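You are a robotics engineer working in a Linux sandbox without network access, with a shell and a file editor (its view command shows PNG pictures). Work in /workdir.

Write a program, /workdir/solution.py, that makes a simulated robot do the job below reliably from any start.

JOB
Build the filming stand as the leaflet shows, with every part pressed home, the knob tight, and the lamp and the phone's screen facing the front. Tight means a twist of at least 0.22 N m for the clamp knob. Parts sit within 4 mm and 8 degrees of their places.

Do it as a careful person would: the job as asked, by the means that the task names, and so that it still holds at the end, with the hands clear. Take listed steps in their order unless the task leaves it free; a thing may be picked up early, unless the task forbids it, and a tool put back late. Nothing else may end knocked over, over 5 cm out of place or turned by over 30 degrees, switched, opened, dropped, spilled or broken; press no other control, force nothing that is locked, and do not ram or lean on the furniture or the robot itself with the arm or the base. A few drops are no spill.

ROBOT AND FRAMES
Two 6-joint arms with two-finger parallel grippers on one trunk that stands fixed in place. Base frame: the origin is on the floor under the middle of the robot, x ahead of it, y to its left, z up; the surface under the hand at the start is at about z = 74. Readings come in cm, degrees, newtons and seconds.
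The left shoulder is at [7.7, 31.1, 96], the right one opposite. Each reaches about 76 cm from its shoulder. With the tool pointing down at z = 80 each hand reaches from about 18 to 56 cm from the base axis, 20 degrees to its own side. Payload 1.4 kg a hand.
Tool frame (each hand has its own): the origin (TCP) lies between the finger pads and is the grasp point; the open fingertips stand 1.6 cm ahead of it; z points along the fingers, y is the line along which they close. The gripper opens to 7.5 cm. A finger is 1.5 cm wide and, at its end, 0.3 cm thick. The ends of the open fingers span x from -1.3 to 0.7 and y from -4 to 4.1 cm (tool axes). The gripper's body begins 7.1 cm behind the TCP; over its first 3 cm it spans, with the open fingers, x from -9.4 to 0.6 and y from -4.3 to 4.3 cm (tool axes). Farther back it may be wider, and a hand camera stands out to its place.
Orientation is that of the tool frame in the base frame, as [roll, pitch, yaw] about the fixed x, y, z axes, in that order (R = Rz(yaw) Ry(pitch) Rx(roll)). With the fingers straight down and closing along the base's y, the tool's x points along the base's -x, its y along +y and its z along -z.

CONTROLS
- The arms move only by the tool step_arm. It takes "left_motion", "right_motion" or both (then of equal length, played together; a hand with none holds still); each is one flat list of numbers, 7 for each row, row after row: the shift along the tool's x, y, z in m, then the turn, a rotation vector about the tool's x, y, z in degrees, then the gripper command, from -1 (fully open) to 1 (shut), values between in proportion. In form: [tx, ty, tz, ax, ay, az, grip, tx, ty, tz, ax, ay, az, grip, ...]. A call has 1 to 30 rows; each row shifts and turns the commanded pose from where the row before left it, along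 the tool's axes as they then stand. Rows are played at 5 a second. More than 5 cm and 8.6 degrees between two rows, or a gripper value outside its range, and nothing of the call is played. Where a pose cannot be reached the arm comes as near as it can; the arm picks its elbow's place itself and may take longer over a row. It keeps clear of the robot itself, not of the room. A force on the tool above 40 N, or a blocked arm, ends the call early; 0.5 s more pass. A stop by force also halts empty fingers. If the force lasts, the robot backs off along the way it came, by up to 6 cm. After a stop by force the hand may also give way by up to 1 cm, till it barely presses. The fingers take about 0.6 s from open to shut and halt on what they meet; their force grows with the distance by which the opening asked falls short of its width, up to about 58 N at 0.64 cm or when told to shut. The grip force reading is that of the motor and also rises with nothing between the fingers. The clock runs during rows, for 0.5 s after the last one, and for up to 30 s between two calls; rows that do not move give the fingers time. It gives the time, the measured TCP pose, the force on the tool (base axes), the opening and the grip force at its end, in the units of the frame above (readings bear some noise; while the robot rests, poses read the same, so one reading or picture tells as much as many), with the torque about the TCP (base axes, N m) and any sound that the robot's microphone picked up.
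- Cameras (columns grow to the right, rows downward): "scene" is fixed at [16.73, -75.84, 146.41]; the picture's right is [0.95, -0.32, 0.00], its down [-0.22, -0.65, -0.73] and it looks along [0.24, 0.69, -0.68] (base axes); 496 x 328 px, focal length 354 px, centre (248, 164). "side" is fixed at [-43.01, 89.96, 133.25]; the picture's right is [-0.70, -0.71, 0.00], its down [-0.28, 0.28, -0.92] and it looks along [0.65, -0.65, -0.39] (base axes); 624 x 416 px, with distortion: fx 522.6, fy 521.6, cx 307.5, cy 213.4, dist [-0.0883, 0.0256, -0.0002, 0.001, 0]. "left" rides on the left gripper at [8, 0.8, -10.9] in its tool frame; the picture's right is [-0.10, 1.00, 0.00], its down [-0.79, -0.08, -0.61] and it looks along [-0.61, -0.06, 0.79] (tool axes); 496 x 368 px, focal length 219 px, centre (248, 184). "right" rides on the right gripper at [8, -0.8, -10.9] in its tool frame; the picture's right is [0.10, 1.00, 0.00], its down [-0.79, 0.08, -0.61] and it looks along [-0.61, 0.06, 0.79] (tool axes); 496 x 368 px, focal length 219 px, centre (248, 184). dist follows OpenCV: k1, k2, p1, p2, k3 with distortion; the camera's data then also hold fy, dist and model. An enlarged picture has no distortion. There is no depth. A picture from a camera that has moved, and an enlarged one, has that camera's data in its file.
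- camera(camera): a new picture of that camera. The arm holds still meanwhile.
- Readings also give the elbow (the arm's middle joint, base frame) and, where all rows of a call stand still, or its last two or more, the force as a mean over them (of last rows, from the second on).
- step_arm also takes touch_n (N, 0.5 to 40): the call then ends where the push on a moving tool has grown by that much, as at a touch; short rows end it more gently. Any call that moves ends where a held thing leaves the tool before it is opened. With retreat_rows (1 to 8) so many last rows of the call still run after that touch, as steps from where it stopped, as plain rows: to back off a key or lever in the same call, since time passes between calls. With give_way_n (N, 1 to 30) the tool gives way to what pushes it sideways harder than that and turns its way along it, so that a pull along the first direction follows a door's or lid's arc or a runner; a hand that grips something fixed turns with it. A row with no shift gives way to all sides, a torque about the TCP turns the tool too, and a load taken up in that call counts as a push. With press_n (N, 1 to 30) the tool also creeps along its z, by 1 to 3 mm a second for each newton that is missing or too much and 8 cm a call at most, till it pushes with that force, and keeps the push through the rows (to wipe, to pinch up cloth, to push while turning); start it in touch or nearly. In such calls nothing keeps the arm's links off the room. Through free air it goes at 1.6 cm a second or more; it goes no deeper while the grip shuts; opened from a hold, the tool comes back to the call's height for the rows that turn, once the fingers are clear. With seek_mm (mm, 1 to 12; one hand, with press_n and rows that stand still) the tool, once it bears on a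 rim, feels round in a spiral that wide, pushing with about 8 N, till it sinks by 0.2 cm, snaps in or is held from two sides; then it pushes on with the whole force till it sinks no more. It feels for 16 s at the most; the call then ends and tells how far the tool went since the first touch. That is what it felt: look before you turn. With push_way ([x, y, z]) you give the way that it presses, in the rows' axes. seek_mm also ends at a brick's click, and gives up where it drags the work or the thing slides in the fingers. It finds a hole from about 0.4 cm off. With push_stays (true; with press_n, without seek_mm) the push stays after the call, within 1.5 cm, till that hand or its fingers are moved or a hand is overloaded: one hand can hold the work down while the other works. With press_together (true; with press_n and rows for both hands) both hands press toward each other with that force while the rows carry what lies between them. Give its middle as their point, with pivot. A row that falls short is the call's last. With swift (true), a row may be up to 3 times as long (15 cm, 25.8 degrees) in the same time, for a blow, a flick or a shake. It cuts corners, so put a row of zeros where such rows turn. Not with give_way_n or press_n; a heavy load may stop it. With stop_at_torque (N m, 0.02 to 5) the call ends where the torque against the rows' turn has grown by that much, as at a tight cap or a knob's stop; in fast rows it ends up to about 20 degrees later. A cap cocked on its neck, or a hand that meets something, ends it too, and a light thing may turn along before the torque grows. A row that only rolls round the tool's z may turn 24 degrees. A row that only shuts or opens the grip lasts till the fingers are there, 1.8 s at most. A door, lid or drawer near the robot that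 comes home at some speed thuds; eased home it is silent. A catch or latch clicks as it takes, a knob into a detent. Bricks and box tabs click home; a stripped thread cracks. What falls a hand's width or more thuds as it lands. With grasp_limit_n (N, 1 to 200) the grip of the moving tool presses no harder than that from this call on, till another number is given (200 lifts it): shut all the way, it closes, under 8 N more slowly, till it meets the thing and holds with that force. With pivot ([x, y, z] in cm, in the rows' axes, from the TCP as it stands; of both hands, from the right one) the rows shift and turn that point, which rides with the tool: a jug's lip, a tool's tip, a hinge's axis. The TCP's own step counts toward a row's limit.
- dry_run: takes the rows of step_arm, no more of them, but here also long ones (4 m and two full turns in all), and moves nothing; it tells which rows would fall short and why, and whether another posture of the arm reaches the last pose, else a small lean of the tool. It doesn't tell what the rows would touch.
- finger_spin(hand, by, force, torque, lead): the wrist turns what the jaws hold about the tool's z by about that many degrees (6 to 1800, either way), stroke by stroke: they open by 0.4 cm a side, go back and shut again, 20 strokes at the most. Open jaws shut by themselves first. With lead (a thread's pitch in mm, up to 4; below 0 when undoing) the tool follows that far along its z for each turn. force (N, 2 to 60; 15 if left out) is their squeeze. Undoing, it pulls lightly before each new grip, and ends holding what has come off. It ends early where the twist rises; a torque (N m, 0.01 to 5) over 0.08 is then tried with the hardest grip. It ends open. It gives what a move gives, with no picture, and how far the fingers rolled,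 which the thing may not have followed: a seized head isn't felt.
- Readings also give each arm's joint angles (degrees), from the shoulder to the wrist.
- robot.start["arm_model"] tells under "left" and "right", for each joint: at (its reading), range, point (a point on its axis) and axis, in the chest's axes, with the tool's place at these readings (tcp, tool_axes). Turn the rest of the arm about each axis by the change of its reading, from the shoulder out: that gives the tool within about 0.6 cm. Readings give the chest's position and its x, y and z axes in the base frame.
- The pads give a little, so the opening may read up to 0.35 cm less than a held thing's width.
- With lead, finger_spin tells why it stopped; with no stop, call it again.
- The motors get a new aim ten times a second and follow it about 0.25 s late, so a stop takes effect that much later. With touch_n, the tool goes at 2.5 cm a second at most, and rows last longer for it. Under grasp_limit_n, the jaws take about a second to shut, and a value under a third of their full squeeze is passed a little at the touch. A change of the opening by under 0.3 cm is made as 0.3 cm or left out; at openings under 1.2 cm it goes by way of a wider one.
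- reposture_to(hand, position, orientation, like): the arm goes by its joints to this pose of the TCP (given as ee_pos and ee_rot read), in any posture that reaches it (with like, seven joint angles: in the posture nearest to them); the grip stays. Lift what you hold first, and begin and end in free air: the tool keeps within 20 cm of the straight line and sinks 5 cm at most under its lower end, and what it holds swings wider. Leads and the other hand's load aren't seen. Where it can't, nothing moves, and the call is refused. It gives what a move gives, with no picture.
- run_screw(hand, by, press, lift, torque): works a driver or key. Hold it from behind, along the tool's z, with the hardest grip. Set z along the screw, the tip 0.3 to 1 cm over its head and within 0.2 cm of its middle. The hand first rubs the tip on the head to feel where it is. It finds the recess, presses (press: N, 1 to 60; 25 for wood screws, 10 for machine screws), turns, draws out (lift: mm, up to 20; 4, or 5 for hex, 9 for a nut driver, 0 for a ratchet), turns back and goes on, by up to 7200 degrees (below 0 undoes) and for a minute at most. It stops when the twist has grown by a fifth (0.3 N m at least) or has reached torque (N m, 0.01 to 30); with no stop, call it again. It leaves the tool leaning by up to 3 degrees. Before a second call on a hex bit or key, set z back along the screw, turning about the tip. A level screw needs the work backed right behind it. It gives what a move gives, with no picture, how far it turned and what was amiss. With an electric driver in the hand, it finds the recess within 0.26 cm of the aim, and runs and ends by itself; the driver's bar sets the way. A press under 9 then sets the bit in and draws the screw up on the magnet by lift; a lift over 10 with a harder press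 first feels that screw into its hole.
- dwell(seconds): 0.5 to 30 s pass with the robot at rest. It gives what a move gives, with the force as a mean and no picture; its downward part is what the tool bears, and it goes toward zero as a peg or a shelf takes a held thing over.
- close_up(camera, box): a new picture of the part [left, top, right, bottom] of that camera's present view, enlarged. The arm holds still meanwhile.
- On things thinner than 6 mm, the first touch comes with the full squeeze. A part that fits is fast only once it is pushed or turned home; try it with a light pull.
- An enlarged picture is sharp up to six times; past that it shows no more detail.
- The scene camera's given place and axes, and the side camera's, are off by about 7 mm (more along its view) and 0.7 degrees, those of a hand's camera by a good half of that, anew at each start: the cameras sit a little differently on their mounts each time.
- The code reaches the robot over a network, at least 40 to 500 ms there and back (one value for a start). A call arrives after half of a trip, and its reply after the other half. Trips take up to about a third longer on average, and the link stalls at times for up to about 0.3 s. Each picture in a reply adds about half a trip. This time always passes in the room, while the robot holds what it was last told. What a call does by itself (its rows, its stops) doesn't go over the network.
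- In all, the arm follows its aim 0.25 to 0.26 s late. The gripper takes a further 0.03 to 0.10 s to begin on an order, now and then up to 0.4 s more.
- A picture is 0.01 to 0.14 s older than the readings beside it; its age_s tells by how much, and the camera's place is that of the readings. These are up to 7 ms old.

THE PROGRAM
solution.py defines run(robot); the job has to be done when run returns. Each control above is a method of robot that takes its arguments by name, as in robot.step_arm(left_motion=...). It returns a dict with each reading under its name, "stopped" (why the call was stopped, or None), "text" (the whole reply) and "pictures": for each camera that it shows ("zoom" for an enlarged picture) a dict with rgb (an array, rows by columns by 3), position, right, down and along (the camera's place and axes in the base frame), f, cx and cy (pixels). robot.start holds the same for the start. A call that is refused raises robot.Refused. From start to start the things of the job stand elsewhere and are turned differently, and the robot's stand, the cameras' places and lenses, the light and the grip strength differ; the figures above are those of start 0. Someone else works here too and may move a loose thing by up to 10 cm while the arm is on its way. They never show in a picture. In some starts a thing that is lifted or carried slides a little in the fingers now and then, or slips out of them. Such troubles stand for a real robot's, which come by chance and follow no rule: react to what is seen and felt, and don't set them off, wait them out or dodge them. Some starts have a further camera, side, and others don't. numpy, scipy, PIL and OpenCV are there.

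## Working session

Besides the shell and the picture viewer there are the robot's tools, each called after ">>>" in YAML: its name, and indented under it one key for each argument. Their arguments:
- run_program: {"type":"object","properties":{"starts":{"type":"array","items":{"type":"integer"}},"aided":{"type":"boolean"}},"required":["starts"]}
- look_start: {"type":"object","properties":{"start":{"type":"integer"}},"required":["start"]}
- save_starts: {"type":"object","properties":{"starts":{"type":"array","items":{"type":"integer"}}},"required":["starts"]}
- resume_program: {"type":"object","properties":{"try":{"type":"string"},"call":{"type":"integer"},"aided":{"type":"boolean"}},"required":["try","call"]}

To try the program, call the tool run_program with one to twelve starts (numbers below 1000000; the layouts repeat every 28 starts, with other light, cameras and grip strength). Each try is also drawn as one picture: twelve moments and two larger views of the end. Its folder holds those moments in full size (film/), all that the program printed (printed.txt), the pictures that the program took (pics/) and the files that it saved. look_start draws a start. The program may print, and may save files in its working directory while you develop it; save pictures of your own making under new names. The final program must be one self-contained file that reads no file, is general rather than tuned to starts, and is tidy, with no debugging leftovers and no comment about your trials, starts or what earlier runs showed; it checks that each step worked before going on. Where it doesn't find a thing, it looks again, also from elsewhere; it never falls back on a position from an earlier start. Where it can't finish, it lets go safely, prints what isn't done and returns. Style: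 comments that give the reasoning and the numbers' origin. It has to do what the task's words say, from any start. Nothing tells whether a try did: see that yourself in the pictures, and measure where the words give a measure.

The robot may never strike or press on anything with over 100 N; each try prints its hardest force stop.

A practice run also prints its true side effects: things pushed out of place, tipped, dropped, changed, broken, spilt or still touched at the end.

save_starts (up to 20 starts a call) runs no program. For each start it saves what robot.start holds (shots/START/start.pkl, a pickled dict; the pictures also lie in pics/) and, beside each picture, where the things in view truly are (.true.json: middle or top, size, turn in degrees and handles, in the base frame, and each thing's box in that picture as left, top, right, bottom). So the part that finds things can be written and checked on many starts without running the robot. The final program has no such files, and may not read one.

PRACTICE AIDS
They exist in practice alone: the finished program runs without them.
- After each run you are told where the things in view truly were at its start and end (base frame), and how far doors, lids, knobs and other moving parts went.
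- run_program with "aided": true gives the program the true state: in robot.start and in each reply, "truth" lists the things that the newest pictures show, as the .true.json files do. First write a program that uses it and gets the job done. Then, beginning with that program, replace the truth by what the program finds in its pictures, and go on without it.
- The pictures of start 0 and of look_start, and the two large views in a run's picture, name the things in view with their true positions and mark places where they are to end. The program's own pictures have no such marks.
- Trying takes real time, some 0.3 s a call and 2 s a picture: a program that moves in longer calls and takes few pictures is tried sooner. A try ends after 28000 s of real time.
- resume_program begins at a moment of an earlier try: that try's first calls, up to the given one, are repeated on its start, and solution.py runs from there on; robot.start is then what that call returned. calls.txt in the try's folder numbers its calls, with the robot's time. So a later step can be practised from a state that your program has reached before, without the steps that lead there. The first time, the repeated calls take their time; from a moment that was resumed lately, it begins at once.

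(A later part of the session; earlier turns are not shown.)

```bash
cd /workdir && cat src/b_vision.py src/e_belief.py src/f_arm.py
```

```text
from a_geom import *

# --------------------------------------------------------------------------------------
# Pictures, and fitting a shape's edges to them.
# --------------------------------------------------------------------------------------
class View:
    """A picture with its pinhole data and the camera's pose."""

    def __init__(self, picture, camera, covers=(), balls=()):
        self.rgb = picture["rgb"]
        self.f, self.centre = picture["f"], np.array([picture["cx"], picture["cy"]]) - 0.5
        self.size = np.array(self.rgb.shape[1::-1])
        self.camera = camera
        self.covers = list(covers)  # (shape, pose in the camera's frame) of the hand and its load
        self.balls = balls          # (centre, radius) of the arms' links

    def project(self, points):
        local = apply(inv(self.camera), points)
        return local[..., :2] / np.maximum(local[..., 2:], 0.5) * self.f + self.centre

    def ground(self, pixels, height):
        """Where the pixels' rays meet level planes."""
        rays = np.concatenate([(pixels - self.centre) / self.f, np.ones(pixels.shape[:-1] + (1,))], -1) @ self.camera[:3, :3].T
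        return self.camera[:3, 3] + rays * ((height - self.camera[2, 3]) / np.minimum(rays[..., 2], -0.02))[..., None]

    def holds(self, pixels, margin=3):
        return ((pixels > margin) & (pixels < self.size - 1 - margin)).all(-1)

    @functools.lru_cache(8)
    def smooth(self, sigma):
        return cv2.GaussianBlur(self.rgb.astype(np.float32), (0, 0), sigma)

    def sample(self, pixels, sigma):
        grid = np.asarray(pixels, np.float32)
        return cv2.remap(self.smooth(sigma), grid[..., 0], grid[..., 1], cv2.INTER_LINEAR,
                         borderMode=cv2.BORDER_REPLICATE)

    def unhidden(self, points, others):
        """Which points lie in the picture and behind neither the hand nor the other things."""
        eye = self.camera[:3, 3]
        seen = self.holds(self.project(points)) & ((points - eye) @ self.camera[:3, 2] > 2)
        for centre, radius in self.balls:
            seen &= ((np.linalg.norm(cross(unit(points - eye), centre - eye), axis=1) > radius)
                     | ((points - eye) @ (centre - eye) < (centre - eye) @ (centre - eye)))
        for shape, T in [(s, self.camera @ T) for s, T in self.covers] + list(others):
            rays = points[seen] - eye
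            middle = apply(T, shape.middle) - eye
            near = np.flatnonzero(seen)[np.linalg.norm(cross(unit(rays), middle), axis=1) < shape.reach]
            if len(near):
                back = inv(T)
                seen[near] = ~shape.hides(apply(back, points[near]), apply(back, eye), 0.1)
        return seen


class Edges:
    """For the edge points of posed shapes in one view: the picture's edges that lie across them."""

    PEAKS = 5

    def __init__(self, view, items, others, search, gap):
        """search: how far to look to either side (pixels); gap: spacing of the points (pixels)."""
        self.view = view
        eye = view.camera[:3, 3]
        parts = []
        for k, (shape, T) in enumerate(items):
            scale = view.f / max(norm(apply(T, shape.middle) - eye), 5)
            points, along, out, index = shape.outline(apply(inv(T), eye), max(1, round(gap / scale / shape.step)))
            points = apply(T, points)
            seen = view.unhidden(points, list(others) + items[:k] + items[k + 1:])
            dark = np.isin(shape.colour[index], ("black", "dark"))
            parts.append(np.c_[points, along @ T[:3, :3].T, out @ T[:3, :3].T, dark, np.full(len(index), k), index][seen])
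        rows = np.vstack(parts)
        pixels = view.project(rows[:, :3])
        tangent = view.project(rows[:, :3] + 0.01 * rows[:, 3:6]) - pixels
        # Edges that run almost along the line of sight are too short to measure.
        keep = np.linalg.norm(tangent, axis=1) * np.linalg.norm(rows[:, :3] - eye, axis=1) > 0.003 * view.f
        rows, self.pixels, tangent = rows[keep], pixels[keep], unit(tangent[keep])
        self.points, self.item, self.index = rows[:, :3], rows[:, 10].astype(int), rows[:, 11].astype(int)
        self.normal = tangent[:, ::-1] * (1, -1)
        self.count = len(rows)
        if self.count:
            outward = ((view.project(self.points + 0.01 * rows[:, 6:9]) - self.pixels) * self.normal).sum(1)
            self.rim = np.abs(rows[:, 6:9]).sum(1) > 0
            self._find(tangent, np.sign(outward) * rows[:, 9], search, gap)

    def _find(self, tangent, brighter, search, gap):
        pitch = 1 if search <= 30 else 2
        steps = np.arange(-int(search / pitch) - 2, int(search / pitch) + 3) * pitch
        line = self.pixels[:, None] + steps[:, None] * self.normal[:, None]
        sigma = 0.8 * pitch
        # Three parallel lines average the grain away along the edge.
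        colours = sum(self.view.sample(line + k * min(gap / 3, 2.5) * tangent[:, None], sigma) for k in (-1, 0, 1)) / 3
        slope = colours[:, 2:] - colours[:, :-2]
        size = np.sqrt((slope ** 2).mean(2))
        left, mid, right = size[:, :-2], size[:, 1:-1], size[:, 2:]
        # An edge counts in full when it stands well above the grain and above 6 % of the brightness.
        floor = 2.5 * np.percentile(size, 35) + 0.06 * colours[:, 2:-2].mean(2)
        strength = mid ** 2 / (mid ** 2 + floor ** 2) * ((mid > left) & (mid >= right))
        # Sharpening puts a faint fringe beside every strong edge.
        strength *= np.minimum(1, (mid / (0.5 * cv2.dilate(size, np.ones((1, 7), np.uint8))[:, 1:-1] + 1e-6)) ** 2)
        strength *= self.view.holds(line[:, 2:-2], 1)
        # A black part's silhouette is seldom brighter than what lies behind it.
        strength *= np.where(slope[:, 1:-1].sum(2) * brighter[:, None] < 0, 0.4, 1)
        place = steps[2:-2] + pitch * 0.5 * (left - right) / np.minimum(left - 2 * mid + right, -1e-6)
        best = np.argsort(-strength, axis=1)[:, :max(self.PEAKS, int(search / 4))]
        self.strength = np.take_along_axis(strength, best, 1)
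        self.offset = np.where(self.strength > 0, np.take_along_axis(place, best, 1), 1e3)

    def jacobian(self, pivot):
        """Pixels that each point moves across its edge for a twist about the pivot."""
        view = self.view
        local = apply(inv(view.camera), self.points)
        across = np.c_[self.normal, -(self.normal * local[:, :2]).sum(1) / local[:, 2]] * (view.f / local[:, 2:])
        across = across @ view.camera[:3, :3].T
        return np.c_[across, cross(self.points - pivot, across)]


def match(offset, strength, moved, sigma):
    """Weight and residual of the picture edge that best explains each point."""
    residual = offset - moved[:, None]
    weight = strength * np.exp(-0.5 * (residual / sigma[:, None]) ** 2)
    best = weight.argmax(1)[:, None]
    return np.take_along_axis(weight, best, 1)[:, 0], np.take_along_axis(residual, best, 1)[:, 0]


class Fit:
    """A fitted pose, with its covariance, the pictures' share of the information, and its support."""

    def __init__(self, T, cov, information, support, count):
        self.T, self.cov, self.information, self.support, self.count = T, cov, information, support, count


RANDOM = np.random.default_rng(1)


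def explore(J, offset, strength, mean, cov, blur):
    """The twist under the prior that puts most points on edges, by sampling ever closer round the best."""
    pick = RANDOM.permutation(len(J))[:260]
    J, offset, strength, blur = J[pick], offset[pick], strength[pick], blur[pick]
    root, precision = np.linalg.cholesky(cov), np.linalg.inv(cov)
    swing = np.linalg.norm(J @ root, axis=1)
    rows = np.arange(len(J))
    leaders = np.array([np.zeros(6), mean])
    for scale, count, keep in ((1.0, 700, 10), (0.4, 500, 6), (0.15, 300, 1)):
        sigma = np.maximum(0.3 * scale * swing, blur)
        cell = sigma / 1.5
        grid = np.arange(-40, 41)[None, :, None] * cell[:, None, None]
        table = (strength[:, None] * np.exp(-0.5 * ((grid - offset[:, None]) / sigma[:, None, None]) ** 2)).max(2)
        trials = leaders[np.arange(count) % len(leaders)]
        trials[len(leaders):] += scale * RANDOM.standard_normal((count - len(leaders), 6)) @ root.T
        cells = np.clip(np.rint(trials @ J.T / cell), -40, 40).astype(int) + 40
        score = table[rows, cells].mean(1) - 0.004 * (((trials - mean) @ precision) * (trials - mean)).sum(1)
        leaders = trials[np.argsort(-score)[:keep]]
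    return leaders[0]


def fit(views, items, T0, cov, others=(), start=None, rounds=3, wide=True):
    """Fit the pose of a rigid group of (shape, pose in the group) to views; prior T0 with covariance cov.

    wide: search the whole prior first; otherwise only descend from the start.
    """
    T = T0 if start is None else start
    precision = np.linalg.inv(cov)
    root = np.linalg.cholesky(cov)
    extent = max(norm(apply(P, s.middle)) + s.reach for s, P in items)
    doubt = math.sqrt(np.trace(cov[:3, :3])) + 0.6 * extent * math.sqrt(np.trace(cov[3:, 3:]))
    result = Fit(T, cov, np.zeros((6, 6)), 0.0, 0)
    for stage in range(rounds):
        searching = wide and stage == 0
        found = []
        for view in views:
            scale = view.f / max(min(norm(apply(T @ P, s.middle) - view.camera[:3, 3]) for s, P in items), 8)
            search = np.clip(2 * doubt * scale, 8, 90) if searching else np.clip(0.25 * scale, 6, 14)
            edges = Edges(view, [(s, T @ P) for s, P in items], others, search, 4 if scale < 15 else 6)
            if edges.count:
                # The shapes are true to about 0.2 mm, and an edge is found to about 0.7 pixels.
                found.append((edges, np.full(edges.count, math.hypot(0.7, 0.02 * scale))))
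        if sum(e.count for e, _ in found) < 8:
            return Fit(T, cov, np.zeros((6, 6)), 0.0, 0)
        J = np.vstack([e.jacobian(T[:3, 3]) for e, _ in found])
        peaks = max(e.offset.shape[1] for e, _ in found)
        offset, strength = (np.vstack([np.pad(getattr(e, name), ((0, 0), (0, peaks - e.offset.shape[1]))) for e, _ in found])
                            for name in ("offset", "strength"))
        blur = np.concatenate([b for _, b in found])
        mean = between(T, T0)
        twist = explore(J, offset, strength, mean, cov, 1.5 * blur) if searching else np.zeros(6)
        # Neighbouring points share their errors, so many points count as some 40 independent ones.
        share = min(1.0, 40 * len(found) ** 0.5 / len(J))
        for widen in (3, 3, 2, 2, 1.5, 1.5, 1.5) if stage < rounds - 1 else (2, 1.5, 1.5, 1.5, 1.5):
            weight, residual = match(offset, strength, J @ twist, widen * blur)
            weighted = J.T * (share * weight / (0.6 * blur) ** 2)
            information = weighted @ J
            twist = twist + np.linalg.solve(information + precision, weighted @ residual + precision @ (mean - twist))
        T = nudge(T, twist)
        result = Fit(T, np.linalg.inv(information + precision), information, float(weight.mean()), len(J))
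    return result
from d_parts import *

# --------------------------------------------------------------------------------------
# What is known, and how well. The arms read some degrees off and the cameras sit askew, so
# one Kalman filter holds their errors together with the places of all things. Each picture
# then corrects whichever of them is most in doubt.
# --------------------------------------------------------------------------------------
class Belief:
    def __init__(self):
        self.x, self.P = np.zeros(0), np.zeros((0, 0))

    def add(self, cov):
        """New variables; returns their slot."""
        slot = slice(len(self.x), len(self.x) + len(cov))
        self.x, self.P = np.pad(self.x, (0, len(cov))), np.pad(self.P, (0, len(cov)))
        self.P[slot, slot] = cov
        return slot

    def zeros(self):
        return np.zeros((6, len(self.x)))

    def covariance(self, H):
        return H @ self.P @ H.T

    def define(self, slot, H, noise):
        """Let a slot's error be H times the present errors, plus some noise."""
        shared, own = H @ self.P, self.covariance(H) + noise
        self.x[slot], self.P[slot], self.P[:, slot] = 0, shared, shared.T
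        self.P[slot, slot] = own

    def fade(self, slot, keep, cov):
        """Let a slot forget part of its value and tend back to its first covariance."""
        self.x[slot] *= keep
        self.P[slot] *= keep
        self.P[:, slot] *= keep
        self.P[slot, slot] += (1 - keep ** 2) * cov

    def update(self, H, information, evidence, floor):
        """Take in a measurement of H x in information form; it is never trusted beyond the floor."""
        gain = self.P @ H.T @ inv(np.eye(len(H)) + information @ (self.covariance(H) + floor))
        self.x += gain @ evidence
        self.P -= gain @ information @ H @ self.P
        self.P = (self.P + self.P.T) / 2


def turned(T):
    """Carries a twist from a frame's own axes to its parent's."""
    return np.kron(np.eye(2), T[:3, :3])


class Room:
    """The parent of all frames that ride on nothing."""

    def __init__(self):
        self.belief, self.T = Belief(), np.eye(4)

    def jacobian(self, point):
        return self.belief.zeros()


class Frame:
    """A pose in a parent frame, known but for a small twist."""

    def __init__(self, parent, local, cov):
        self.belief, self.parent, self.anchor = parent.belief, parent, local
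        self.slot = self.belief.add(cov)

    @property
    def local(self):
        return nudge(self.anchor, self.belief.x[self.slot])

    @property
    def T(self):
        return self.parent.T @ self.local

    def jacobian(self, point):
        """The twist about a point in the room that each of the filter's variables gives this frame."""
        H = self.parent.jacobian(point)
        H[:, self.slot] += lever(point - self.T[:3, 3]) @ turned(self.parent.T)
        return H

    def reset(self, parent, local, cov):
        """Start anew from a pose in a parent frame."""
        self.parent, self.anchor = parent, local
        self.belief.define(self.slot, self.belief.zeros(), cov)

    def hand_to(self, parent):
        """Ride on another frame from now on, from the same pose and with the same doubts."""
        T = self.T
        H = turned(parent.T).T @ (self.jacobian(T[:3, 3]) - parent.jacobian(T[:3, 3]))
        self.belief.define(self.slot, H, 0)
        self.parent, self.anchor = parent, inv(parent.T) @ T

    def loosen(self, cov):
        """It may have moved in its parent frame by this much."""
        self.belief.P[self.slot, self.slot] += cov


class Thing(Frame):
    def __init__(self, kind, parent, local, cov):
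        super().__init__(parent, local, cov)
        self.kind, self.name = kind, kind.name
        self.checked = False  # seen from near since it last may have moved

    @property
    def middle(self):
        return apply(self.T, self.kind.shape.middle)

    @property
    def corners(self):
        return apply(self.T, self.kind.body.corners)
from e_belief import *

# --------------------------------------------------------------------------------------
# One arm. Its joints are springs with dry friction, so it is commanded joint by joint: a
# moving joint is led by its friction, and a force is asked for as a stretch of the springs.
# The figures are per joint, measured by moving the arm to and fro and pressing on the table.
# --------------------------------------------------------------------------------------
FRICTION = np.array([0.38, 0.38, 0.38, 0.6, 0.62, 0.6])  # degrees of stretch at which an unloaded joint slips
STIFFNESS = np.radians([80, 80, 80, 10, 10, 10])         # N m for each degree of stretch
FLEX = np.array([0, 0.05, 0.02, 0.5, 0.7, 0.45])         # unread degrees for each N m of load
BACKLASH = np.array([0.16, 0.06, 0.02, 0.045, 0.05, 0.04])
WOBBLE = np.eye(6) * 0.1 ** 2                            # what these leave unexplained
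WIDEST = 7.5


class Trouble(Exception):
    """A step did not go as planned."""


def camera_pose(picture):
    u, _, v = np.linalg.svd(np.array([picture["right"], picture["down"], picture["along"]]).T)
    return pose(u @ v, picture["position"])


class Arm:
    """Also the frame of its tool. Joint angles are always those that the motors read."""

    def __init__(self, robot, side, room):
        self.robot, self.side, self.belief = robot, side, room.belief
        self.offsets = self.belief.add(np.diag([0.4, 0.5, 0.5, 2.5, 1.0, 1.8]) ** 2)
        self.flex = self.belief.add(np.diag(0.3 * FLEX + 0.01) ** 2)
        self.wobble = self.belief.add(WOBBLE)
        self.root = Frame(room, shift(*foot(side)), spread(1.0, 0.3, 0.4, 0.4, 0.7, 0.1))
        self.load, self.opening, self.slack, self.heard = None, WIDEST, np.zeros(6), []
        self.q = inverse(self._read_pose(robot.start), side)
        self.take(robot.start)
        self.mount = inv(self._read_pose(robot.start)) @ camera_pose(robot.start["pictures"][side])
        self.eye = Frame(self, self.mount, spread(0.4, 0.3, 0.45, 0.3, 0.3, 0.3))
        self.aim = None  # the commanded joint angles, while they are known

    # ---- where the arm truly is

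    def _weight(self, q):
        return gravity_torques(chain(q, self.side), self.load.kind.mass if self.load else 0.0)

    def _error(self, q):
        x = self.belief.x
        return x[self.offsets] + x[self.wobble] + (FLEX + x[self.flex]) * self._weight(q) - self.slack

    def frames(self, q):
        return self.root.T @ shift(*-foot(self.side)) @ chain(q + self._error(q), self.side)

    def joints(self, T, rough=False):
        """The readings at which the tool truly has this pose (or each of many)."""
        q = inverse(shift(*foot(self.side)) @ inv(self.root.T) @ T, self.side)
        return q - (self.belief.x[self.offsets] if rough else self._error(q))

    @property
    def T(self):
        key = self.q.tobytes(), self.slack.tobytes(), self.belief.x[:self.root.slot.stop].tobytes(), self.load
        if getattr(self, "_key", None) != key:
            self._key, self._frames = key, self.frames(self.q)
        return self._frames[6]

    def jacobian(self, point):
        H, J = self.root.jacobian(point), joint_twists(self.frames(self.q), point)
        H[:, self.offsets], H[:, self.wobble], H[:, self.flex] = J, J, J * self._weight(self.q)
        return H

    # ---- readings

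    def _read_pose(self, reply):
        return euler_pose(reply[self.side + "_ee_pos"], reply[self.side + "_ee_rot"])

    def take(self, reply, way=()):
        self.reply, self.width = reply, reply[self.side + "_width"]
        if "heard" in reply:
            self.heard.append(str(reply["heard"]))
        self.moved_to(self._read_pose(reply), way)

    def moved_to(self, read_pose, way=()):
        """Note new readings; the way there tells on which side of its backlash each joint lies."""
        q = inverse(read_pose, self.side)
        self.slack = np.clip(self.slack + q - self.q, -BACKLASH, BACKLASH)
        for passed in way:
            self.slack = np.where(np.abs(q - passed) > 0.8, BACKLASH * np.sign(q - passed), self.slack)
        self.belief.fade(self.wobble, math.exp(-norm(q - self.q) / 40), WOBBLE)
        self.q = q

    # ---- commands

    def resync(self):
        """Make the command known again, and free of any push, by commanding the pose that is read."""
        T = forward(self.rest(self.q), self.side)
        try:
            self.take(self.robot.reposture_to(hand=self.side, position=T[:3, 3].tolist(), orientation=euler_angles(T).tolist()))
            self.aim = inverse(T, self.side)
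        except self.robot.Refused:
            self.aim = self.rest(self.q)

    def rest(self, q, force=(0, 0, 0)):
        """The command under which the arm stays at q, bears its load and exerts a force at the TCP."""
        frames = chain(q, self.side)
        weight = 9.81 * self.load.kind.mass if self.load else 0.0
        return q + torques(frames, frames[..., 6, :3, 3], np.asarray(force) + weight * Z) / STIFFNESS

    def friction(self, q):
        """The stretch that keeps each joint sliding; it grows by an eighth of the joint's load."""
        return FRICTION + np.abs(self._weight(q)) / 8 / STIFFNESS

    def play(self, aims, **options):
        """Command these joint angles, one row each. False if the robot stopped short."""
        if self.aim is None:
            self.resync()
        poses = forward(np.vstack([self.aim, aims]), self.side)
        steps = []
        for A, B in zip(poses, poses[1:]):
            far, angle = apart(A, B)
            between_rows = slide(A, B, max(1, math.ceil(max(far / 4.8, angle / 8.3))))
            steps += list(inv(between_rows[:-1]) @ between_rows[1:])
        grip = 1 - 2 * self.opening / WIDEST
        rows = [[*D[:3, 3] / 100, *np.degrees(rotvec(D[:3, :3])), grip] for D in steps]
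        way = [self.q] + list(aims[:-3])
        for first in range(0, len(rows), 30):
            reply = self.robot.step_arm(**{self.side + "_motion": np.ravel(rows[first:first + 30]).tolist()}, **options)
            self.take(reply, way if first + 30 >= len(rows) else ())
            if reply["stopped"] or any("out of reach" in key for key in reply):
                self.aim = self.q if "now the measured one" in str(reply["stopped"]) else None
                return False
        self.aim = None if "press_n" in options else np.array(aims[-1])
        return True

    def follow(self, way, speed=1.0, force=(0, 0, 0), **options):
        """Go through joint waypoints, easing in and out; at speed 1 a row is 3.5 cm or 6 degrees."""
        way = np.vstack([self.q, way])
        poses = forward(way, self.side)
        lengths = [max(far / 3.5, angle / 6, np.abs(b - a).max() / 6) + 1e-6
                   for a, b, A, B in zip(way, way[1:], poses, poses[1:]) for far, angle in [apart(A, B)]]
        marks, stops = np.r_[0, np.cumsum(lengths)], [0.0]
        while stops[-1] < marks[-1]:
            done = stops[-1]
            stops.append(done + min(speed, 0.25 + 0.6 * done, 0.08 + 0.4 * (marks[-1] - done)))
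        Q = np.array([np.interp(stops, marks, joint) for joint in way.T]).T
        # A joint is led only while it has further to go than its shortest slip.
        pace = np.diff(Q, axis=0)
        lead = self.friction(Q[1:]) * np.sign(pace) * (np.abs(pace) > 0.01) * (np.ptp(Q, axis=0) > 0.25)
        return self.play(self.rest(Q[1:], force) + lead, **options)

    def line(self, T, speed=0.4, **options):
        """Take the tool to a pose on a straight line."""
        return self.follow(self.joints(slide(self.T, T, 1 + int(apart(self.T, T)[0]))[1:]), speed, **options)

    def settle(self, T, point, allowed, tries=6):
        """Bring the tool to a pose. allowed: the covariance of a harmless error about the point.

        A joint slips by no less than 0.3 degrees and stops some 0.12 degrees from its aim, so
        each try moves only those few joints that promise the smallest error.
        """
        weights = inv(np.linalg.cholesky(allowed))
        boost = np.zeros(6)
        for _ in range(tries + 1):
            error = weights @ lever(point - self.T[:3, 3]) @ between(self.T, T)
            if norm(error) < 1 or _ == tries:
                break
            J = weights @ joint_twists(self.frames(self.q), point)
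            best = norm(error) ** 2, np.zeros(6)
            for chosen in map(np.array, itertools.product((0, 1), repeat=6)):
                step = np.linalg.solve((J * chosen).T @ (J * chosen) + 0.01 * np.eye(6), (J * chosen).T @ error)
                step = np.sign(step) * np.maximum(np.abs(step), 0.3) * chosen
                left = norm(J @ step - error) ** 2 + ((0.12 * J * chosen) ** 2).sum()
                best = min(best, (left, step), key=lambda option: option[0])
            step, before = best[1], self.q
            if not step.any():
                break
            self.play([self.rest(self.q + step) + np.sign(step) * (self.friction(self.q) + boost)] * 2)
            boost = np.where((step != 0) & (np.abs(self.q - before) < 0.1), boost + 0.22, 0)
        return norm(error)

    def grip(self, opening, squeeze=200):
        self.opening = float(np.clip(opening, 0, WIDEST))
        return self.play([self.rest(self.q)], grasp_limit_n=squeeze)
```

```bash
cd /workdir && cat src/g_bench.py
```

```text
from f_arm import *

# --------------------------------------------------------------------------------------
# The workplace as a whole: looking at things, and finding a free way among them.
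# --------------------------------------------------------------------------------------
ATTITUDES = np.array([turn(Y, -outward) @ turn(X, sideways) @ turn(Z, yaw) @ turn(Y, 180) for outward in range(-30, 61, 10)
                      for sideways in range(-40, 41, 20) for yaw in range(-90, 91, 30)])


class Bench:
    def __init__(self, robot):
        self.robot, self.room, self.things = robot, Room(), []
        self.belief, self.reserved, self.unseen = self.room.belief, [], []
        self.arms = {side: Arm(robot, side, self.room) for side in SIDES}
        self.lenses = robot.start["pictures"]
        self.eyes = {name: self.arms[name].eye if name in SIDES else
                     Frame(self.room, camera_pose(picture), spread(0.8, 0.8, 0.8, 0.6, 0.6, 0.6))
                     for name, picture in self.lenses.items()}

    def add(self, kind, T, cov):
        self.things.append(Thing(kind, self.room, T, cov))
        return self.things[-1]

    @property
    def board(self):
        return next(t for t in self.things if t.kind is WORK_BOARD)

    def all(self, kind):
        return [t for t in self.things if t.kind is kind]

    def standing(self):
        return [t for t in self.things if not isinstance(t.parent, Arm)]

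    def on_table(self, points):
        """Roughly: the table goes on for 20 cm round the board, but for 4 cm only at the robot's side."""
        if not self.all(WORK_BOARD):
            return (np.abs(points[..., :2] - (48, 0)) < (34, 68)).all(-1)
        return (np.abs(apply(inv(self.board.T), points)[..., :2] - (0, 5)) < (62, 30)).all(-1)

    def other(self, arm):
        return next(a for a in self.arms.values() if a is not arm)

    # ---- looking

    def view(self, name, picture):
        """Wrap a picture with its camera and with what the robot hides in it."""
        arm = self.arms.get(name)
        if arm:
            arm.moved_to(camera_pose(picture) @ inv(arm.mount))
        covers = [(hand_outline(round(a.width, 1), a is not arm), inv(self.eyes[name].T) @ a.T) for a in self.arms.values()]
        balls = [ball for a in self.arms.values() if a is not arm
                 for ball in zip(arm_balls(a.frames(a.q))[:LINK_BALLS], BALL_RADII)]
        view = View(picture, self.eyes[name].T, covers, balls)
        view.eye = self.eyes[name]
        return view

    def picture(self, name, points=None, margin=1.0):
        """A new picture, enlarged round some points with a margin in cm."""
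        lens = View(self.lenses[name], self.eyes[name].T)
        if points is None:
            half, middle = lens.size / 2, lens.size / 2
        else:
            pixels = np.clip(lens.project(points), 0, lens.size)
            near = max(np.linalg.norm(points - lens.camera[:3, 3], axis=1).min(), 5)
            half = np.ptp(pixels, axis=0) / 2 + margin * lens.f / near
            # An enlarged picture is sharp up to six times.
            half = lens.size / 2 * np.clip((half / (lens.size / 2)).max(), 1 / 6, 1)
            middle = np.clip((pixels.min(0) + pixels.max(0)) / 2, half, lens.size - half)
        corners = [int(round(v)) for v in (*(middle - half), *(middle + half))]
        return self.view(name, self.robot.close_up(camera=name, box=corners)["pictures"]["zoom"])

    def keep(self, view):
        """Pin a view's camera to the room, so that the view stays of use after the arm has moved on."""
        view.eye = Frame(view.eye, np.eye(4), np.zeros((6, 6)))
        view.eye.hand_to(self.room)
        return view

    def hiders(self, *but):
        return [(t.kind.body, t.T) for t in self.things if t not in but and t.kind is not WORK_BOARD]

    def observe(self, view, thing, least=0.35, jump=None):
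        """Fit a thing in a view and, if enough of its edges are there, believe it. Returns the fit.

        jump: the covariance of a slip or a push that the thing may or may not have had.
        """
        T, view.camera = thing.T, view.eye.T
        H = thing.jacobian(T[:3, 3]) - view.eye.jacobian(T[:3, 3])
        # However sharp the picture, the shapes and the lens are true to 0.15 mm across, 0.4 % in range.
        sight = thing.middle - view.camera[:3, 3]
        floor = spread(0.015, 0.015, 0.015, 0.15, 0.15, 0.15)
        floor[:3, :3] += 0.004 ** 2 * np.outer(sight, sight)
        prior = self.belief.covariance(H) + floor
        others = [(t.kind.shape, t.T) for t in self.things if t is not thing and t.kind is not WORK_BOARD]
        result = fit([view], [(thing.kind.shape, np.eye(4))], T, prior, others)
        if jump is not None:
            wider = prior + turned(thing.parent.T) @ jump @ turned(thing.parent.T).T
            moved = max((fit([view], [(thing.kind.shape, np.eye(4))], T, wider, others, start, wide=start is None)
                         for start in (result.T, None, None)), key=lambda option: option.support)
            change = between(T, moved.T)
            surprise = change @ inv(prior + moved.cov) @ change
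            if moved.support >= least and (moved.support > result.support + 0.07 or
                                           moved.support > result.support - 0.02 and surprise > 25):
                thing.loosen(jump)
                result, prior = moved, wider
        if result.support >= least:
            self.believe(H, T, prior, result, floor)
        return result

    def believe(self, H, T, prior, result, floor):
        self.belief.update(H, result.information, (result.information + inv(prior)) @ between(T, result.T), floor)

    def rests_like(self, thing, T):
        """A thing has come to rest with the height and the lean of this pose."""
        goal = nudge(thing.T, np.r_[0, 0, T[2, 3] - thing.T[2, 3], rotvec(swing(thing.T[:3, :3] @ T[2, :3], Z)[:3, :3])])
        information = inv(spread(1e3, 1e3, 0.02, 0.1, 0.1, 1e4))
        self.belief.update(thing.jacobian(thing.T[:3, 3]), information, information @ between(thing.T, goal), 0)

    def calibrate_eye(self, arm):
        """Find where the hand's camera truly sits, from the fingers in its picture."""
        fingers = Shape(finger(1, arm.width) + finger(-1, arm.width))
        view = self.picture(arm.side, apply(arm.T, fingers.corners[fingers.corners[:, 2] > -2]), 1.5)
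        view.covers = []
        T = arm.T
        H = arm.jacobian(T[:3, 3]) - arm.eye.jacobian(T[:3, 3])
        floor = spread(0.03, 0.02, 0.05, 0.3, 0.3, 0.3)
        prior = self.belief.covariance(H) + floor
        result = fit([view], [(fingers, np.eye(4))], T, prior)
        if result.support > 0.4:
            self.believe(H, T, prior, result, floor)
        return result

    # ---- clearance

    def obstacles(self, *but):
        return [(t.kind.body, t.T) for t in self.standing() if t not in but] + self.unseen

    def gaps(self, points, radii, obstacles, table=True):
        """For each row of balls: the least distance to the table and the obstacles, up to 4 cm."""
        gap = np.minimum((points[..., 2] - radii - TABLE).min(-1), 4.0) if table else np.full(len(points), 4.0)
        low, high = points.min(-2), points.max(-2)
        for shape, T in obstacles:
            corners = apply(T, shape.corners)
            lower, upper = corners.min(0) - 4 - radii.max(), corners.max(0) + 4 + radii.max()
            rows = np.flatnonzero(((high > lower) & (low < upper)).all(-1))
            row, ball = np.nonzero(((points[rows] > lower) & (points[rows] < upper)).all(-1))
            if len(row):
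                np.minimum.at(gap, rows[row], shape.distance(apply(inv(T), points[rows[row], ball])) - radii[ball])
        return gap

    def hand_gaps(self, tools, opening, obstacles):
        return self.gaps(apply(tools, hand_points(opening)), HAND[:, 3], obstacles + [(TRUNK, np.eye(4))])

    def thing_gaps(self, kind, poses, obstacles):
        return self.gaps(apply(poses, kind.probes), np.zeros(len(kind.probes)), obstacles)

    def arm_gaps(self, arm, frames, obstacles, other=True):
        """The links against the things and the trunk, and the whole arm against the other arm."""
        balls = arm_balls(frames)
        gap = np.minimum(self.gaps(balls[:, :LINK_BALLS], BALL_RADII[:LINK_BALLS], obstacles),
                         (TRUNK.distance(balls[:, 6:LINK_BALLS]) - BALL_RADII[6:LINK_BALLS]).min(-1) + 1)
        if other:
            theirs = arm_balls(self.other(arm).frames(self.other(arm).q))
            apart_by = np.linalg.norm(balls[:, :, None] - theirs, axis=-1) - BALL_RADII[:, None] - BALL_RADII
            gap = np.minimum(gap, apart_by.min((1, 2)) - 3)
        return gap

    def clearance(self, arm, Q, other=True):
        frames, obstacles = arm.frames(Q), self.obstacles()
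        gap = np.minimum(self.arm_gaps(arm, frames, obstacles, other),
                         self.hand_gaps(frames[:, 6], max(arm.width, arm.opening), obstacles))
        if arm.load:
            gap = np.minimum(gap, self.thing_gaps(arm.load.kind, frames[:, 6] @ arm.load.local, obstacles))
        return gap

    # ---- going places

    def route(self, arm, goal):
        """Joint waypoints to the goal that keep 2 cm clear, or near the ends as clear as these are."""
        ends = np.array([arm.q, goal])
        tools, end_gaps = arm.frames(ends)[:, 6], self.clearance(arm, ends)

        def lifted(end, height):
            return np.clip(arm.joints(shift(z=max(0, height - tools[end, 2, 3])) @ tools[end]), LOW + 1, HIGH - 1)

        def candidates():
            yield []
            for rise in (3, 6, 9, 13, 17, 22):
                height = tools[:, 2, 3].min() + rise
                yield [lifted(0, height), lifted(1, height)]
            for rise in (2, 5, 9):
                height = tools[:, 2, 3].max() + rise
                yield [lifted(0, height), lifted(1, height)]
            for attempt in range(120):
                up = [lifted(end, tools[end, 2, 3] + RANDOM.uniform(0, 14)) for end in (0, 1)]
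                via = (up[0] + up[1]) / 2 + (RANDOM.normal(size=6) * (8, 8, 10, 15, 10, 25) - (0, 8, 5, 0, 0, 0)) * (0.4 + attempt / 70)
                yield [up[0], np.clip(via, LOW + 1, HIGH - 1), up[1]]

        best = -np.inf, None
        for vias in candidates():
            way = np.array([arm.q, *vias, goal])
            marks = np.r_[0, np.cumsum(np.abs(np.diff(way, axis=0)) @ (0.7, 0.6, 0.6, 0.4, 0.3, 0.15) + 1e-6)]
            stops = np.linspace(0, marks[-1], 3 + int(marks[-1] / 2))
            Q = np.array([np.interp(stops, marks, joint) for joint in way.T]).T
            needed = np.minimum(2.0, np.minimum(end_gaps[0] + 0.08 * stops, end_gaps[1] + 0.08 * stops[::-1]) - 0.25)
            spare = (self.clearance(arm, Q) - needed).min()
            if spare >= 0:
                return Q[1:]
            best = max(best, (spare, Q[1:]), key=lambda option: option[0])
        if best[0] < -1.0:
            raise Trouble(f"no free way for the {arm.side} arm")
        return best[1]

    def go(self, arm, T, speed=1.0):
        goal = arm.joints(T)
        if leeway(goal) < -1:
            raise Trouble(f"out of the {arm.side} arm's reach")
        if not arm.follow(self.route(arm, goal), speed):
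            raise Trouble(f"the {arm.side} arm was stopped on its way")

    def park(self, arm):
        """Out to the arm's own side, where it is in the way of neither the other arm nor the cameras."""
        T = shift(*foot(arm.side)) @ turn(Z, 85 * SIDES[arm.side]) @ shift(22, 0, 4) @ turn(Y, 180)
        if apart(arm.T, T)[0] > 4:
            self.go(arm, T)

    def go_look(self, point, distance, arms=None, avoid=()):
        """Bring a hand's camera over a point, with a clear sight that is unlike those from the eyes to avoid."""
        options = []
        for arm in arms or self.arms.values():
            # The fingers fill the lower half of the picture, so the point goes into the upper half.
            sight = apply(arm.eye.local, distance * unit(Z - 0.38 * Y))
            tools = shift(*point) @ turn(Z, heading(point - foot(arm.side))) @ ATTITUDES @ shift(*-sight)
            Q, rays = arm.joints(tools, True), unit(apply(tools, arm.eye.local[None, :3, 3])[:, 0] - point)
            cost = 10 * (1 - rays[:, 2]) + 5 / np.maximum(leeway(Q), 1) + np.abs(Q - arm.q).max(1) / 100
            for eye in avoid:
                cost += 6 * np.clip((rays @ unit(eye - point) - 0.85) / 0.15, 0, 1)
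            good = np.flatnonzero(leeway(Q) > 3)
            options += [(cost[i], arm, tools[i], rays[i]) for i in good[self.clearance(arm, Q[good], False) > 2]]
        for _, arm, T, ray in sorted(options, key=lambda option: option[0]):
            line = point + np.outer(np.arange(5, distance - 5), ray)
            if self.gaps(line[None], np.zeros(len(line)), self.hiders())[0] > 0.7:
                self.park(self.other(arm))
                self.go(arm, T)
                return arm
        raise Trouble("no place to look from")
```

```bash
cd /workdir && cat src/h_plan.py
```

```text
from g_bench import *

# --------------------------------------------------------------------------------------
# Choosing a grasp that serves both where a thing lies and where it is to go. Costs are
# plain numbers: about 1 for an easy grasp, infinite for one that is blocked or out of reach.
# --------------------------------------------------------------------------------------
BACK = 3.5  # the hand comes in and leaves along its fingers from this far


class Grasps:
    """All tool poses in a thing's frame at which only the pads touch it."""

    def __init__(self, kind):
        found = []
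        for (middle, axis, width, cost), way, angle in itertools.product(kind.grips, (1, -1), np.arange(0, 360, 3.75)):
            G = shift(*middle) @ swing(Y, way * axis) @ turn(Y, angle) @ shift(z=-PAD)
            points = apply(G @ np.array([shift(z=z) for z in (0.2, -1, -2.5)]), hand_points(width + 0.3))
            if (kind.body.distance(points) - HAND[:, 3]).min() > 0:
                found.append((G, width, cost))
        self.poses, self.widths, self.costs = (np.array(column) for column in zip(*found))
        # twins[s, i]: the grasp that grasp i becomes when the thing is turned by its symmetry s.
        tree = cKDTree(self.poses.reshape(-1, 16))
        self.twins = np.array([tree.query((S @ self.poses).reshape(-1, 16))[1] for S in kind.symmetries])


grasps = functools.lru_cache(None)(Grasps)


class Goal:
    """A pose in a parent frame, reached from above.

    The thing enters its parent depth above the pose, after passing over a stud of some height.
    It may be let go up to short above the pose.
    """

    def __init__(self, parent, local, depth=0.0, short=0.0, stud=0.0):
        self.parent, self.local, self.depth, self.short, self.rise = parent, local, depth, short, depth + stud + 1.2

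    @property
    def T(self):
        return self.parent.T @ self.local


class Plan:
    """One carry: the arm, its grasp, the opening to come in with, and the goal with the thing's turn there."""

    def __init__(self, cost, arm, grasp, width, opening, goal=None, symmetry=None, short=0.0):
        self.cost, self.arm, self.grasp, self.width, self.opening = cost, arm, grasp, width, opening
        self.goal, self.symmetry, self.short = goal, symmetry, short

    @property
    def T(self):
        return self.goal.T @ self.symmetry


def strain(arm, tools, rise):
    """The cost of working at each tool pose: more near the joints' limits, and more aslant."""
    room = np.min([leeway(arm.joints(T, True)) for T in (tools, tools @ shift(z=-BACK), shift(z=rise) @ tools)], 0)
    slant = np.degrees(np.arccos(np.clip(-tools[..., 2, 2], -1, 1)))
    return np.where((room > 2) & (slant < 100), 5 / np.maximum(room, 2) + (slant / 40) ** 2, np.inf)


class Planner:
    def __init__(self, bench):
        self.bench, self.arms = bench, list(bench.arms.values())

    def crowding(self, stations, obstacles):
        """The cost of the hand's nearness to things over some stations (tool poses, openings)."""
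        gap = np.full(len(stations[0][0]), 4.0)
        for tools, openings in stations:
            left = np.flatnonzero(gap > 0.05)
            gap[left] = np.minimum(gap[left], self.bench.hand_gaps(tools[left], openings[left], obstacles))
        return np.where(gap > 0.05, 0.25 / (np.abs(gap) + 0.1), np.inf)

    def reach(self, kind, T, rise, obstacles, among):
        """For each arm and grasp, the cost of the posture with the thing at T."""
        G = grasps(kind)
        costs = np.full((2, len(G.poses)), np.inf)
        for cost, arm in zip(costs, self.arms):
            cost[among] = strain(arm, T @ G.poses[among], rise)
            left = np.flatnonzero(np.isfinite(cost))
            frames = arm.frames(arm.joints(T @ G.poses[left], True))
            cost[left[self.bench.arm_gaps(arm, frames, obstacles, False) < 1]] = np.inf
        return costs

    def picking(self, kind, T, obstacles, among=slice(None)):
        """Costs of taking a thing up at T, by arm and grasp, and for each grasp the opening to come in with."""
        G = grasps(kind)
        costs = self.reach(kind, T, 2.5, obstacles, among) + G.costs
        left = np.flatnonzero(np.isfinite(costs).any(0))
        tools, widths, spares = T @ G.poses[left], G.widths[left], np.array([1.2, 0.55])
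        options = [0.3 / spare + self.crowding([(tools, widths)] + [(tools @ shift(z=-back), np.minimum(widths + 2 * spare, WIDEST))
                                                                    for back in (0, 1.5, BACK)], obstacles) for spare in spares]
        costs[:, left] += np.min(options, 0)
        openings = G.widths.copy()
        openings[left] = np.minimum(widths + 2 * spares[np.argmin(options, 0)], WIDEST)
        return costs, openings

    def placing(self, kind, goal, obstacles, among=slice(None)):
        """Costs of setting a thing down, and for each grasp how far short of its place it must be let go."""
        G, rise = grasps(kind), goal.rise
        costs = self.reach(kind, goal.T, rise, obstacles, among)
        left = np.flatnonzero(np.isfinite(costs).any(0))
        extra, shorts = np.full(len(G.poses), np.inf), np.zeros(len(G.poses))
        for short in np.linspace(0, goal.short, 1 + math.ceil(goal.short)):
            tools, widths = shift(z=short) @ goal.T @ G.poses[left], G.widths[left]
            stations = [(tools @ shift(z=-back), widths + 0.9) for back in (0, 1.5, BACK)]
            stations += [(shift(z=z) @ tools, widths) for z in np.linspace(0, rise - short, 2 + int(rise / 2.5))]
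            extra[left], shorts[left] = short + self.crowding(stations, obstacles), short
            left = left[np.isinf(extra[left])]
        if goal.depth:
            # The hand's camera should have the mouth well within its picture, which is 40 degrees to either side.
            for cost, arm in zip(costs, self.arms):
                sight = unit(inv(G.poses @ arm.mount)[:, :3, 3])
                cost += 3 * np.clip((np.degrees(np.arccos(sight[:, 2])) - 25) / 10, 0, 1)
        return costs + extra, shorts

    def join(self, kind, picking, placing, goal):
        """The cheapest carry with one grasp at both ends, or None."""
        G = grasps(kind)
        total = picking[0][:, None] + placing[0][:, G.twins]
        a, s, i = np.unravel_index(total.argmin(), total.shape)
        if np.isfinite(total[a, s, i]):
            return Plan(total[a, s, i], self.arms[a], G.poses[i], G.widths[i], picking[1][i], goal, kind.symmetries[s],
                        placing[1][G.twins[s, i]])

    def spots(self, kind, obstacles):
        """Poses in which a thing can be put down on the board, and their costs: more where it is cramped."""
        board, count = self.bench.board.T, 2500
        poses = np.tile(board, (count, 1, 1))
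        poses[:, :3, :3] = rotations(np.outer(RANDOM.uniform(0, 2 * math.pi, count), Z))
        poses[:, :3, 3] = apply(board, np.c_[RANDOM.uniform((-42, -17.5), (42, 17.5), (count, 2)), np.full(count, BOARD - TABLE)])
        poses = poses @ np.array(kind.steady)[RANDOM.integers(len(kind.steady), size=count)]
        poses = poses[(np.abs(apply(inv(board) @ poses, kind.body.corners)[..., :2]) < (42, 17.5)).all((1, 2))]
        standing = [(shape, T) for shape, T in obstacles if shape is not WORK_BOARD.body] + self.bench.reserved
        probes = kind.probes[:60]
        gaps = self.bench.gaps(apply(poses, probes), np.zeros(len(probes)), standing, False)
        return poses[gaps > 1.2], 2 / gaps[gaps > 1.2] - 0.5

    def by_way_of_spot(self, thing, picking, onward, obstacles):
        """The best first carry to a free spot. onward: by arm and grasp, what the rest costs from there."""
        kind, G = thing.kind, grasps(thing.kind)
        poses, cramped = self.spots(kind, obstacles)
        total, among = cramped.copy(), []
        for costs in (picking[0], onward):
            least = np.full(len(poses), np.inf)
            for rest in kind.steady:
                level = self.crowding([(shift(60, 0, TABLE) @ rest @ G.poses, np.minimum(G.widths + 1.1, WIDEST))], [])
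                alike = poses[:, 2, :3] @ rest[2, :3] > 0.99
                for arm, cost in zip(self.arms, costs + level):
                    order = np.argsort(cost)[:np.isfinite(cost).sum()]
                    for i in np.r_[order[:6], order[6::1 + len(order) // 10]]:
                        least[alike] = np.minimum(least[alike], cost[i] + strain(arm, poses[alike] @ G.poses[i], 2.5))
                        among.append(i)
            total += least
        best, among = None, np.unique(among)
        for count, k in enumerate(np.argsort(total)[:min(120, np.isfinite(total).sum())]):
            if best and (count > 12 or total[k] > best.cost):
                break
            goal = Goal(self.bench.room, poses[k])
            plan = self.join(kind, picking, self.placing(kind, goal, obstacles, among), goal)
            if plan:
                plan.cost += cramped[k] + (self.picking(kind, goal.T, obstacles + self.bench.reserved, among)[0] + onward).min()
                best = plan if plan.cost < (best.cost if best else np.inf) else best
        return best

    def aside(self, thing):
        """A carry to any free spot from which the thing can be taken up again."""
        obstacles = self.bench.obstacles(thing)
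        picking = self.picking(thing.kind, thing.T, obstacles)
        return self.by_way_of_spot(thing, picking, np.zeros_like(picking[0]), obstacles)

    def carry(self, thing, goal):
        """The next carry toward a goal: straight there, or first to a spot from where that goes better."""
        kind, obstacles = thing.kind, self.bench.obstacles(thing)
        picking, placing = self.picking(kind, thing.T, obstacles), self.placing(kind, goal, obstacles)
        plan = self.join(kind, picking, placing, goal)
        onward = placing[0][:, grasps(kind).twins].min(1)
        # A second carry is worth it only where it saves more than the cost of an awkward one.
        if kind.steady and (plan is None or plan.cost > onward.min() + 6):
            detour = self.by_way_of_spot(thing, picking, onward, obstacles)
            plan = detour if detour and (plan is None or detour.cost + 1 < plan.cost) else plan
        return plan

    def base_path(self, base):
        """A way to slide the base to a good site, past the blocks and past as many parts as may be.

        With its front toward -y and standing a little to the left, every step is within one arm's
        reach. Returns the base's poses and the parts that have to be moved out of its way.
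        """
        bench, count = self.bench, 2500
        start = np.r_[apply(base.T, (*SOCKET, 0))[:2], heading(base.T[:, 0])]
        sites = RANDOM.uniform((30, 9, -6), (47, 21, 6), (count, 3))
        cost = ((sites[:, 0] - 36) / 4) ** 2 + ((sites[:, 1] - 13.5) / 2.5) ** 2 + (sites[:, 2] / 6) ** 2
        vias = start + (sites - start) * RANDOM.random((count, 3)) + RANDOM.normal(size=(count, 3)) * (4, 4, 0)
        cost += (np.linalg.norm((vias - start)[:, :2], axis=1) + np.linalg.norm((sites - vias)[:, :2], axis=1)) / 15
        states = np.concatenate([np.linspace(start + 0 * vias, vias, 13), np.linspace(vias, sites, 13)[1:]]).swapaxes(0, 1)
        paths = np.tile(np.eye(4), (count * 25, 1, 1))
        paths[:, :3, :3] = rotations(np.outer(np.radians(states[..., 2]), Z))
        paths[:, :3, 3] = np.c_[states[..., :2].reshape(-1, 2), np.full(len(paths), BOARD)]
        paths = paths.reshape(count, 25, 4, 4) @ shift(*-np.array(SOCKET))
        # It may hang over the board's edge by 2 cm at the site and 4 cm on its way.
        overhang = (np.abs(apply(inv(bench.board.T) @ paths, BASE.body.corners[:8:2])[..., :2]) - (42, 17.5)).max((2, 3))
        cost += 20 * np.maximum(overhang[:, -1] - 2, 0) + 20 * np.maximum(overhang.max(1) - max(4, overhang[0, 0]), 0)
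        best = np.argsort(cost)[:400]
        paths, cost, swept = paths[best], cost[best], {}
        for thing in bench.things:
            if thing.kind not in (BASE, WORK_BOARD):
                gaps = (np.abs(apply(inv(paths) @ thing.T, thing.kind.probes[:70])[..., :2]) - (10, 7)).max(-1).min(-1)
                lack = np.maximum(np.clip(gaps[:, 0] - 0.2, 0.1, 1.2) - gaps.min(1), 2 - gaps[:, -1])
                if thing.kind.grips and thing.kind.steady:
                    swept[thing] = lack > 0
                    cost += 1.2 * swept[thing]
                else:
                    cost += 20 * np.maximum(lack, 0)
        return paths[cost.argmin()], [thing for thing in swept if swept[thing][cost.argmin()]]

    def dragging(self, base, path):
        """The grasp that takes the base furthest along a path at the least strain, and how far that is."""
        G, obstacles = grasps(BASE), self.bench.obstacles(base)
        costs, openings = self.picking(BASE, base.T, obstacles)
        options = []
        for cost, arm in zip(costs, self.arms):
            left = np.flatnonzero(np.isfinite(cost))
            along = strain(arm, path[:, None] @ G.poses[left], 1.0)
            for i, strains in zip(left, along.T):
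                far = int(np.argmax(np.r_[strains, np.inf] > 4))
                options.append((cost[i] + np.max(strains[:far], initial=0) + 3 * (far < len(path)) + 8 * (1 - far / len(path)), far, arm, i))
        for cost, far, arm, i in sorted(options, key=lambda option: option[0]):
            if far > 1 and self.bench.hand_gaps(path[:far] @ G.poses[i], G.widths[i] + 1.2, obstacles).min() > 0.5:
                return Plan(cost, arm, G.poses[i], G.widths[i], openings[i]), far
        raise Trouble("no grasp to slide the base with")


def leaflet(base, placed):
    """The leaflet's steps in their order: each part's kind and its goal. placed: the parts already on."""
    yield REMOTE, Goal(base, shift(*FRAME, 1.2), 0.6, 0.5)
    yield COLUMN, Goal(base, shift(*SOCKET, 1.2), 2.2)
    column = placed[COLUMN]
    for k, (kind, direction) in enumerate(((SHORT_ARM, 180), (LONG_ARM, 0), (MEDIUM_ARM, -90))):
        # The column has a collar up to 2.6 cm, a shaft up to 13.8 and a stud of 1.8; sleeves are 1.8 cm high, hubs 2.
        z, squared = 2.6 + 3.8 * k, nearest(column, base.T)
        yield SLEEVE, Goal(column, squared @ shift(z=z), 13.8 - z, max(0, 9 - z), 1.8)
        yield kind, Goal(column, squared @ shift(z=z + 1.8) @ turn(Z, direction), 12.0 - z, max(0, 7 - z), 1.8)
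    yield KNOB, Goal(column, shift(z=14.0), 1.6)
    for kind, arm, length in ((MICROPHONE, SHORT_ARM, 7.5), (LAMP, LONG_ARM, 11.5), (CRADLE, MEDIUM_ARM, 8.0)):
        facing = 90 * round(heading((inv(placed[arm].T) @ base.T)[:, 0]) / 90)
        yield kind, Goal(placed[arm], shift(length, 0, 0.6) @ turn(Z, facing), 1.4)
    yield WINDSCREEN, Goal(placed[MICROPHONE], shift(z=2.8), 3.3)
    yield PHONE, Goal(placed[CRADLE], nearest(placed[CRADLE], base.T) @ shift(z=1.75), 1.65)


def nearest(thing, T):
    """The symmetry of a thing that turns it most like a pose."""
    return min(thing.kind.symmetries, key=lambda S: apart(thing.T @ S, T)[1])
```

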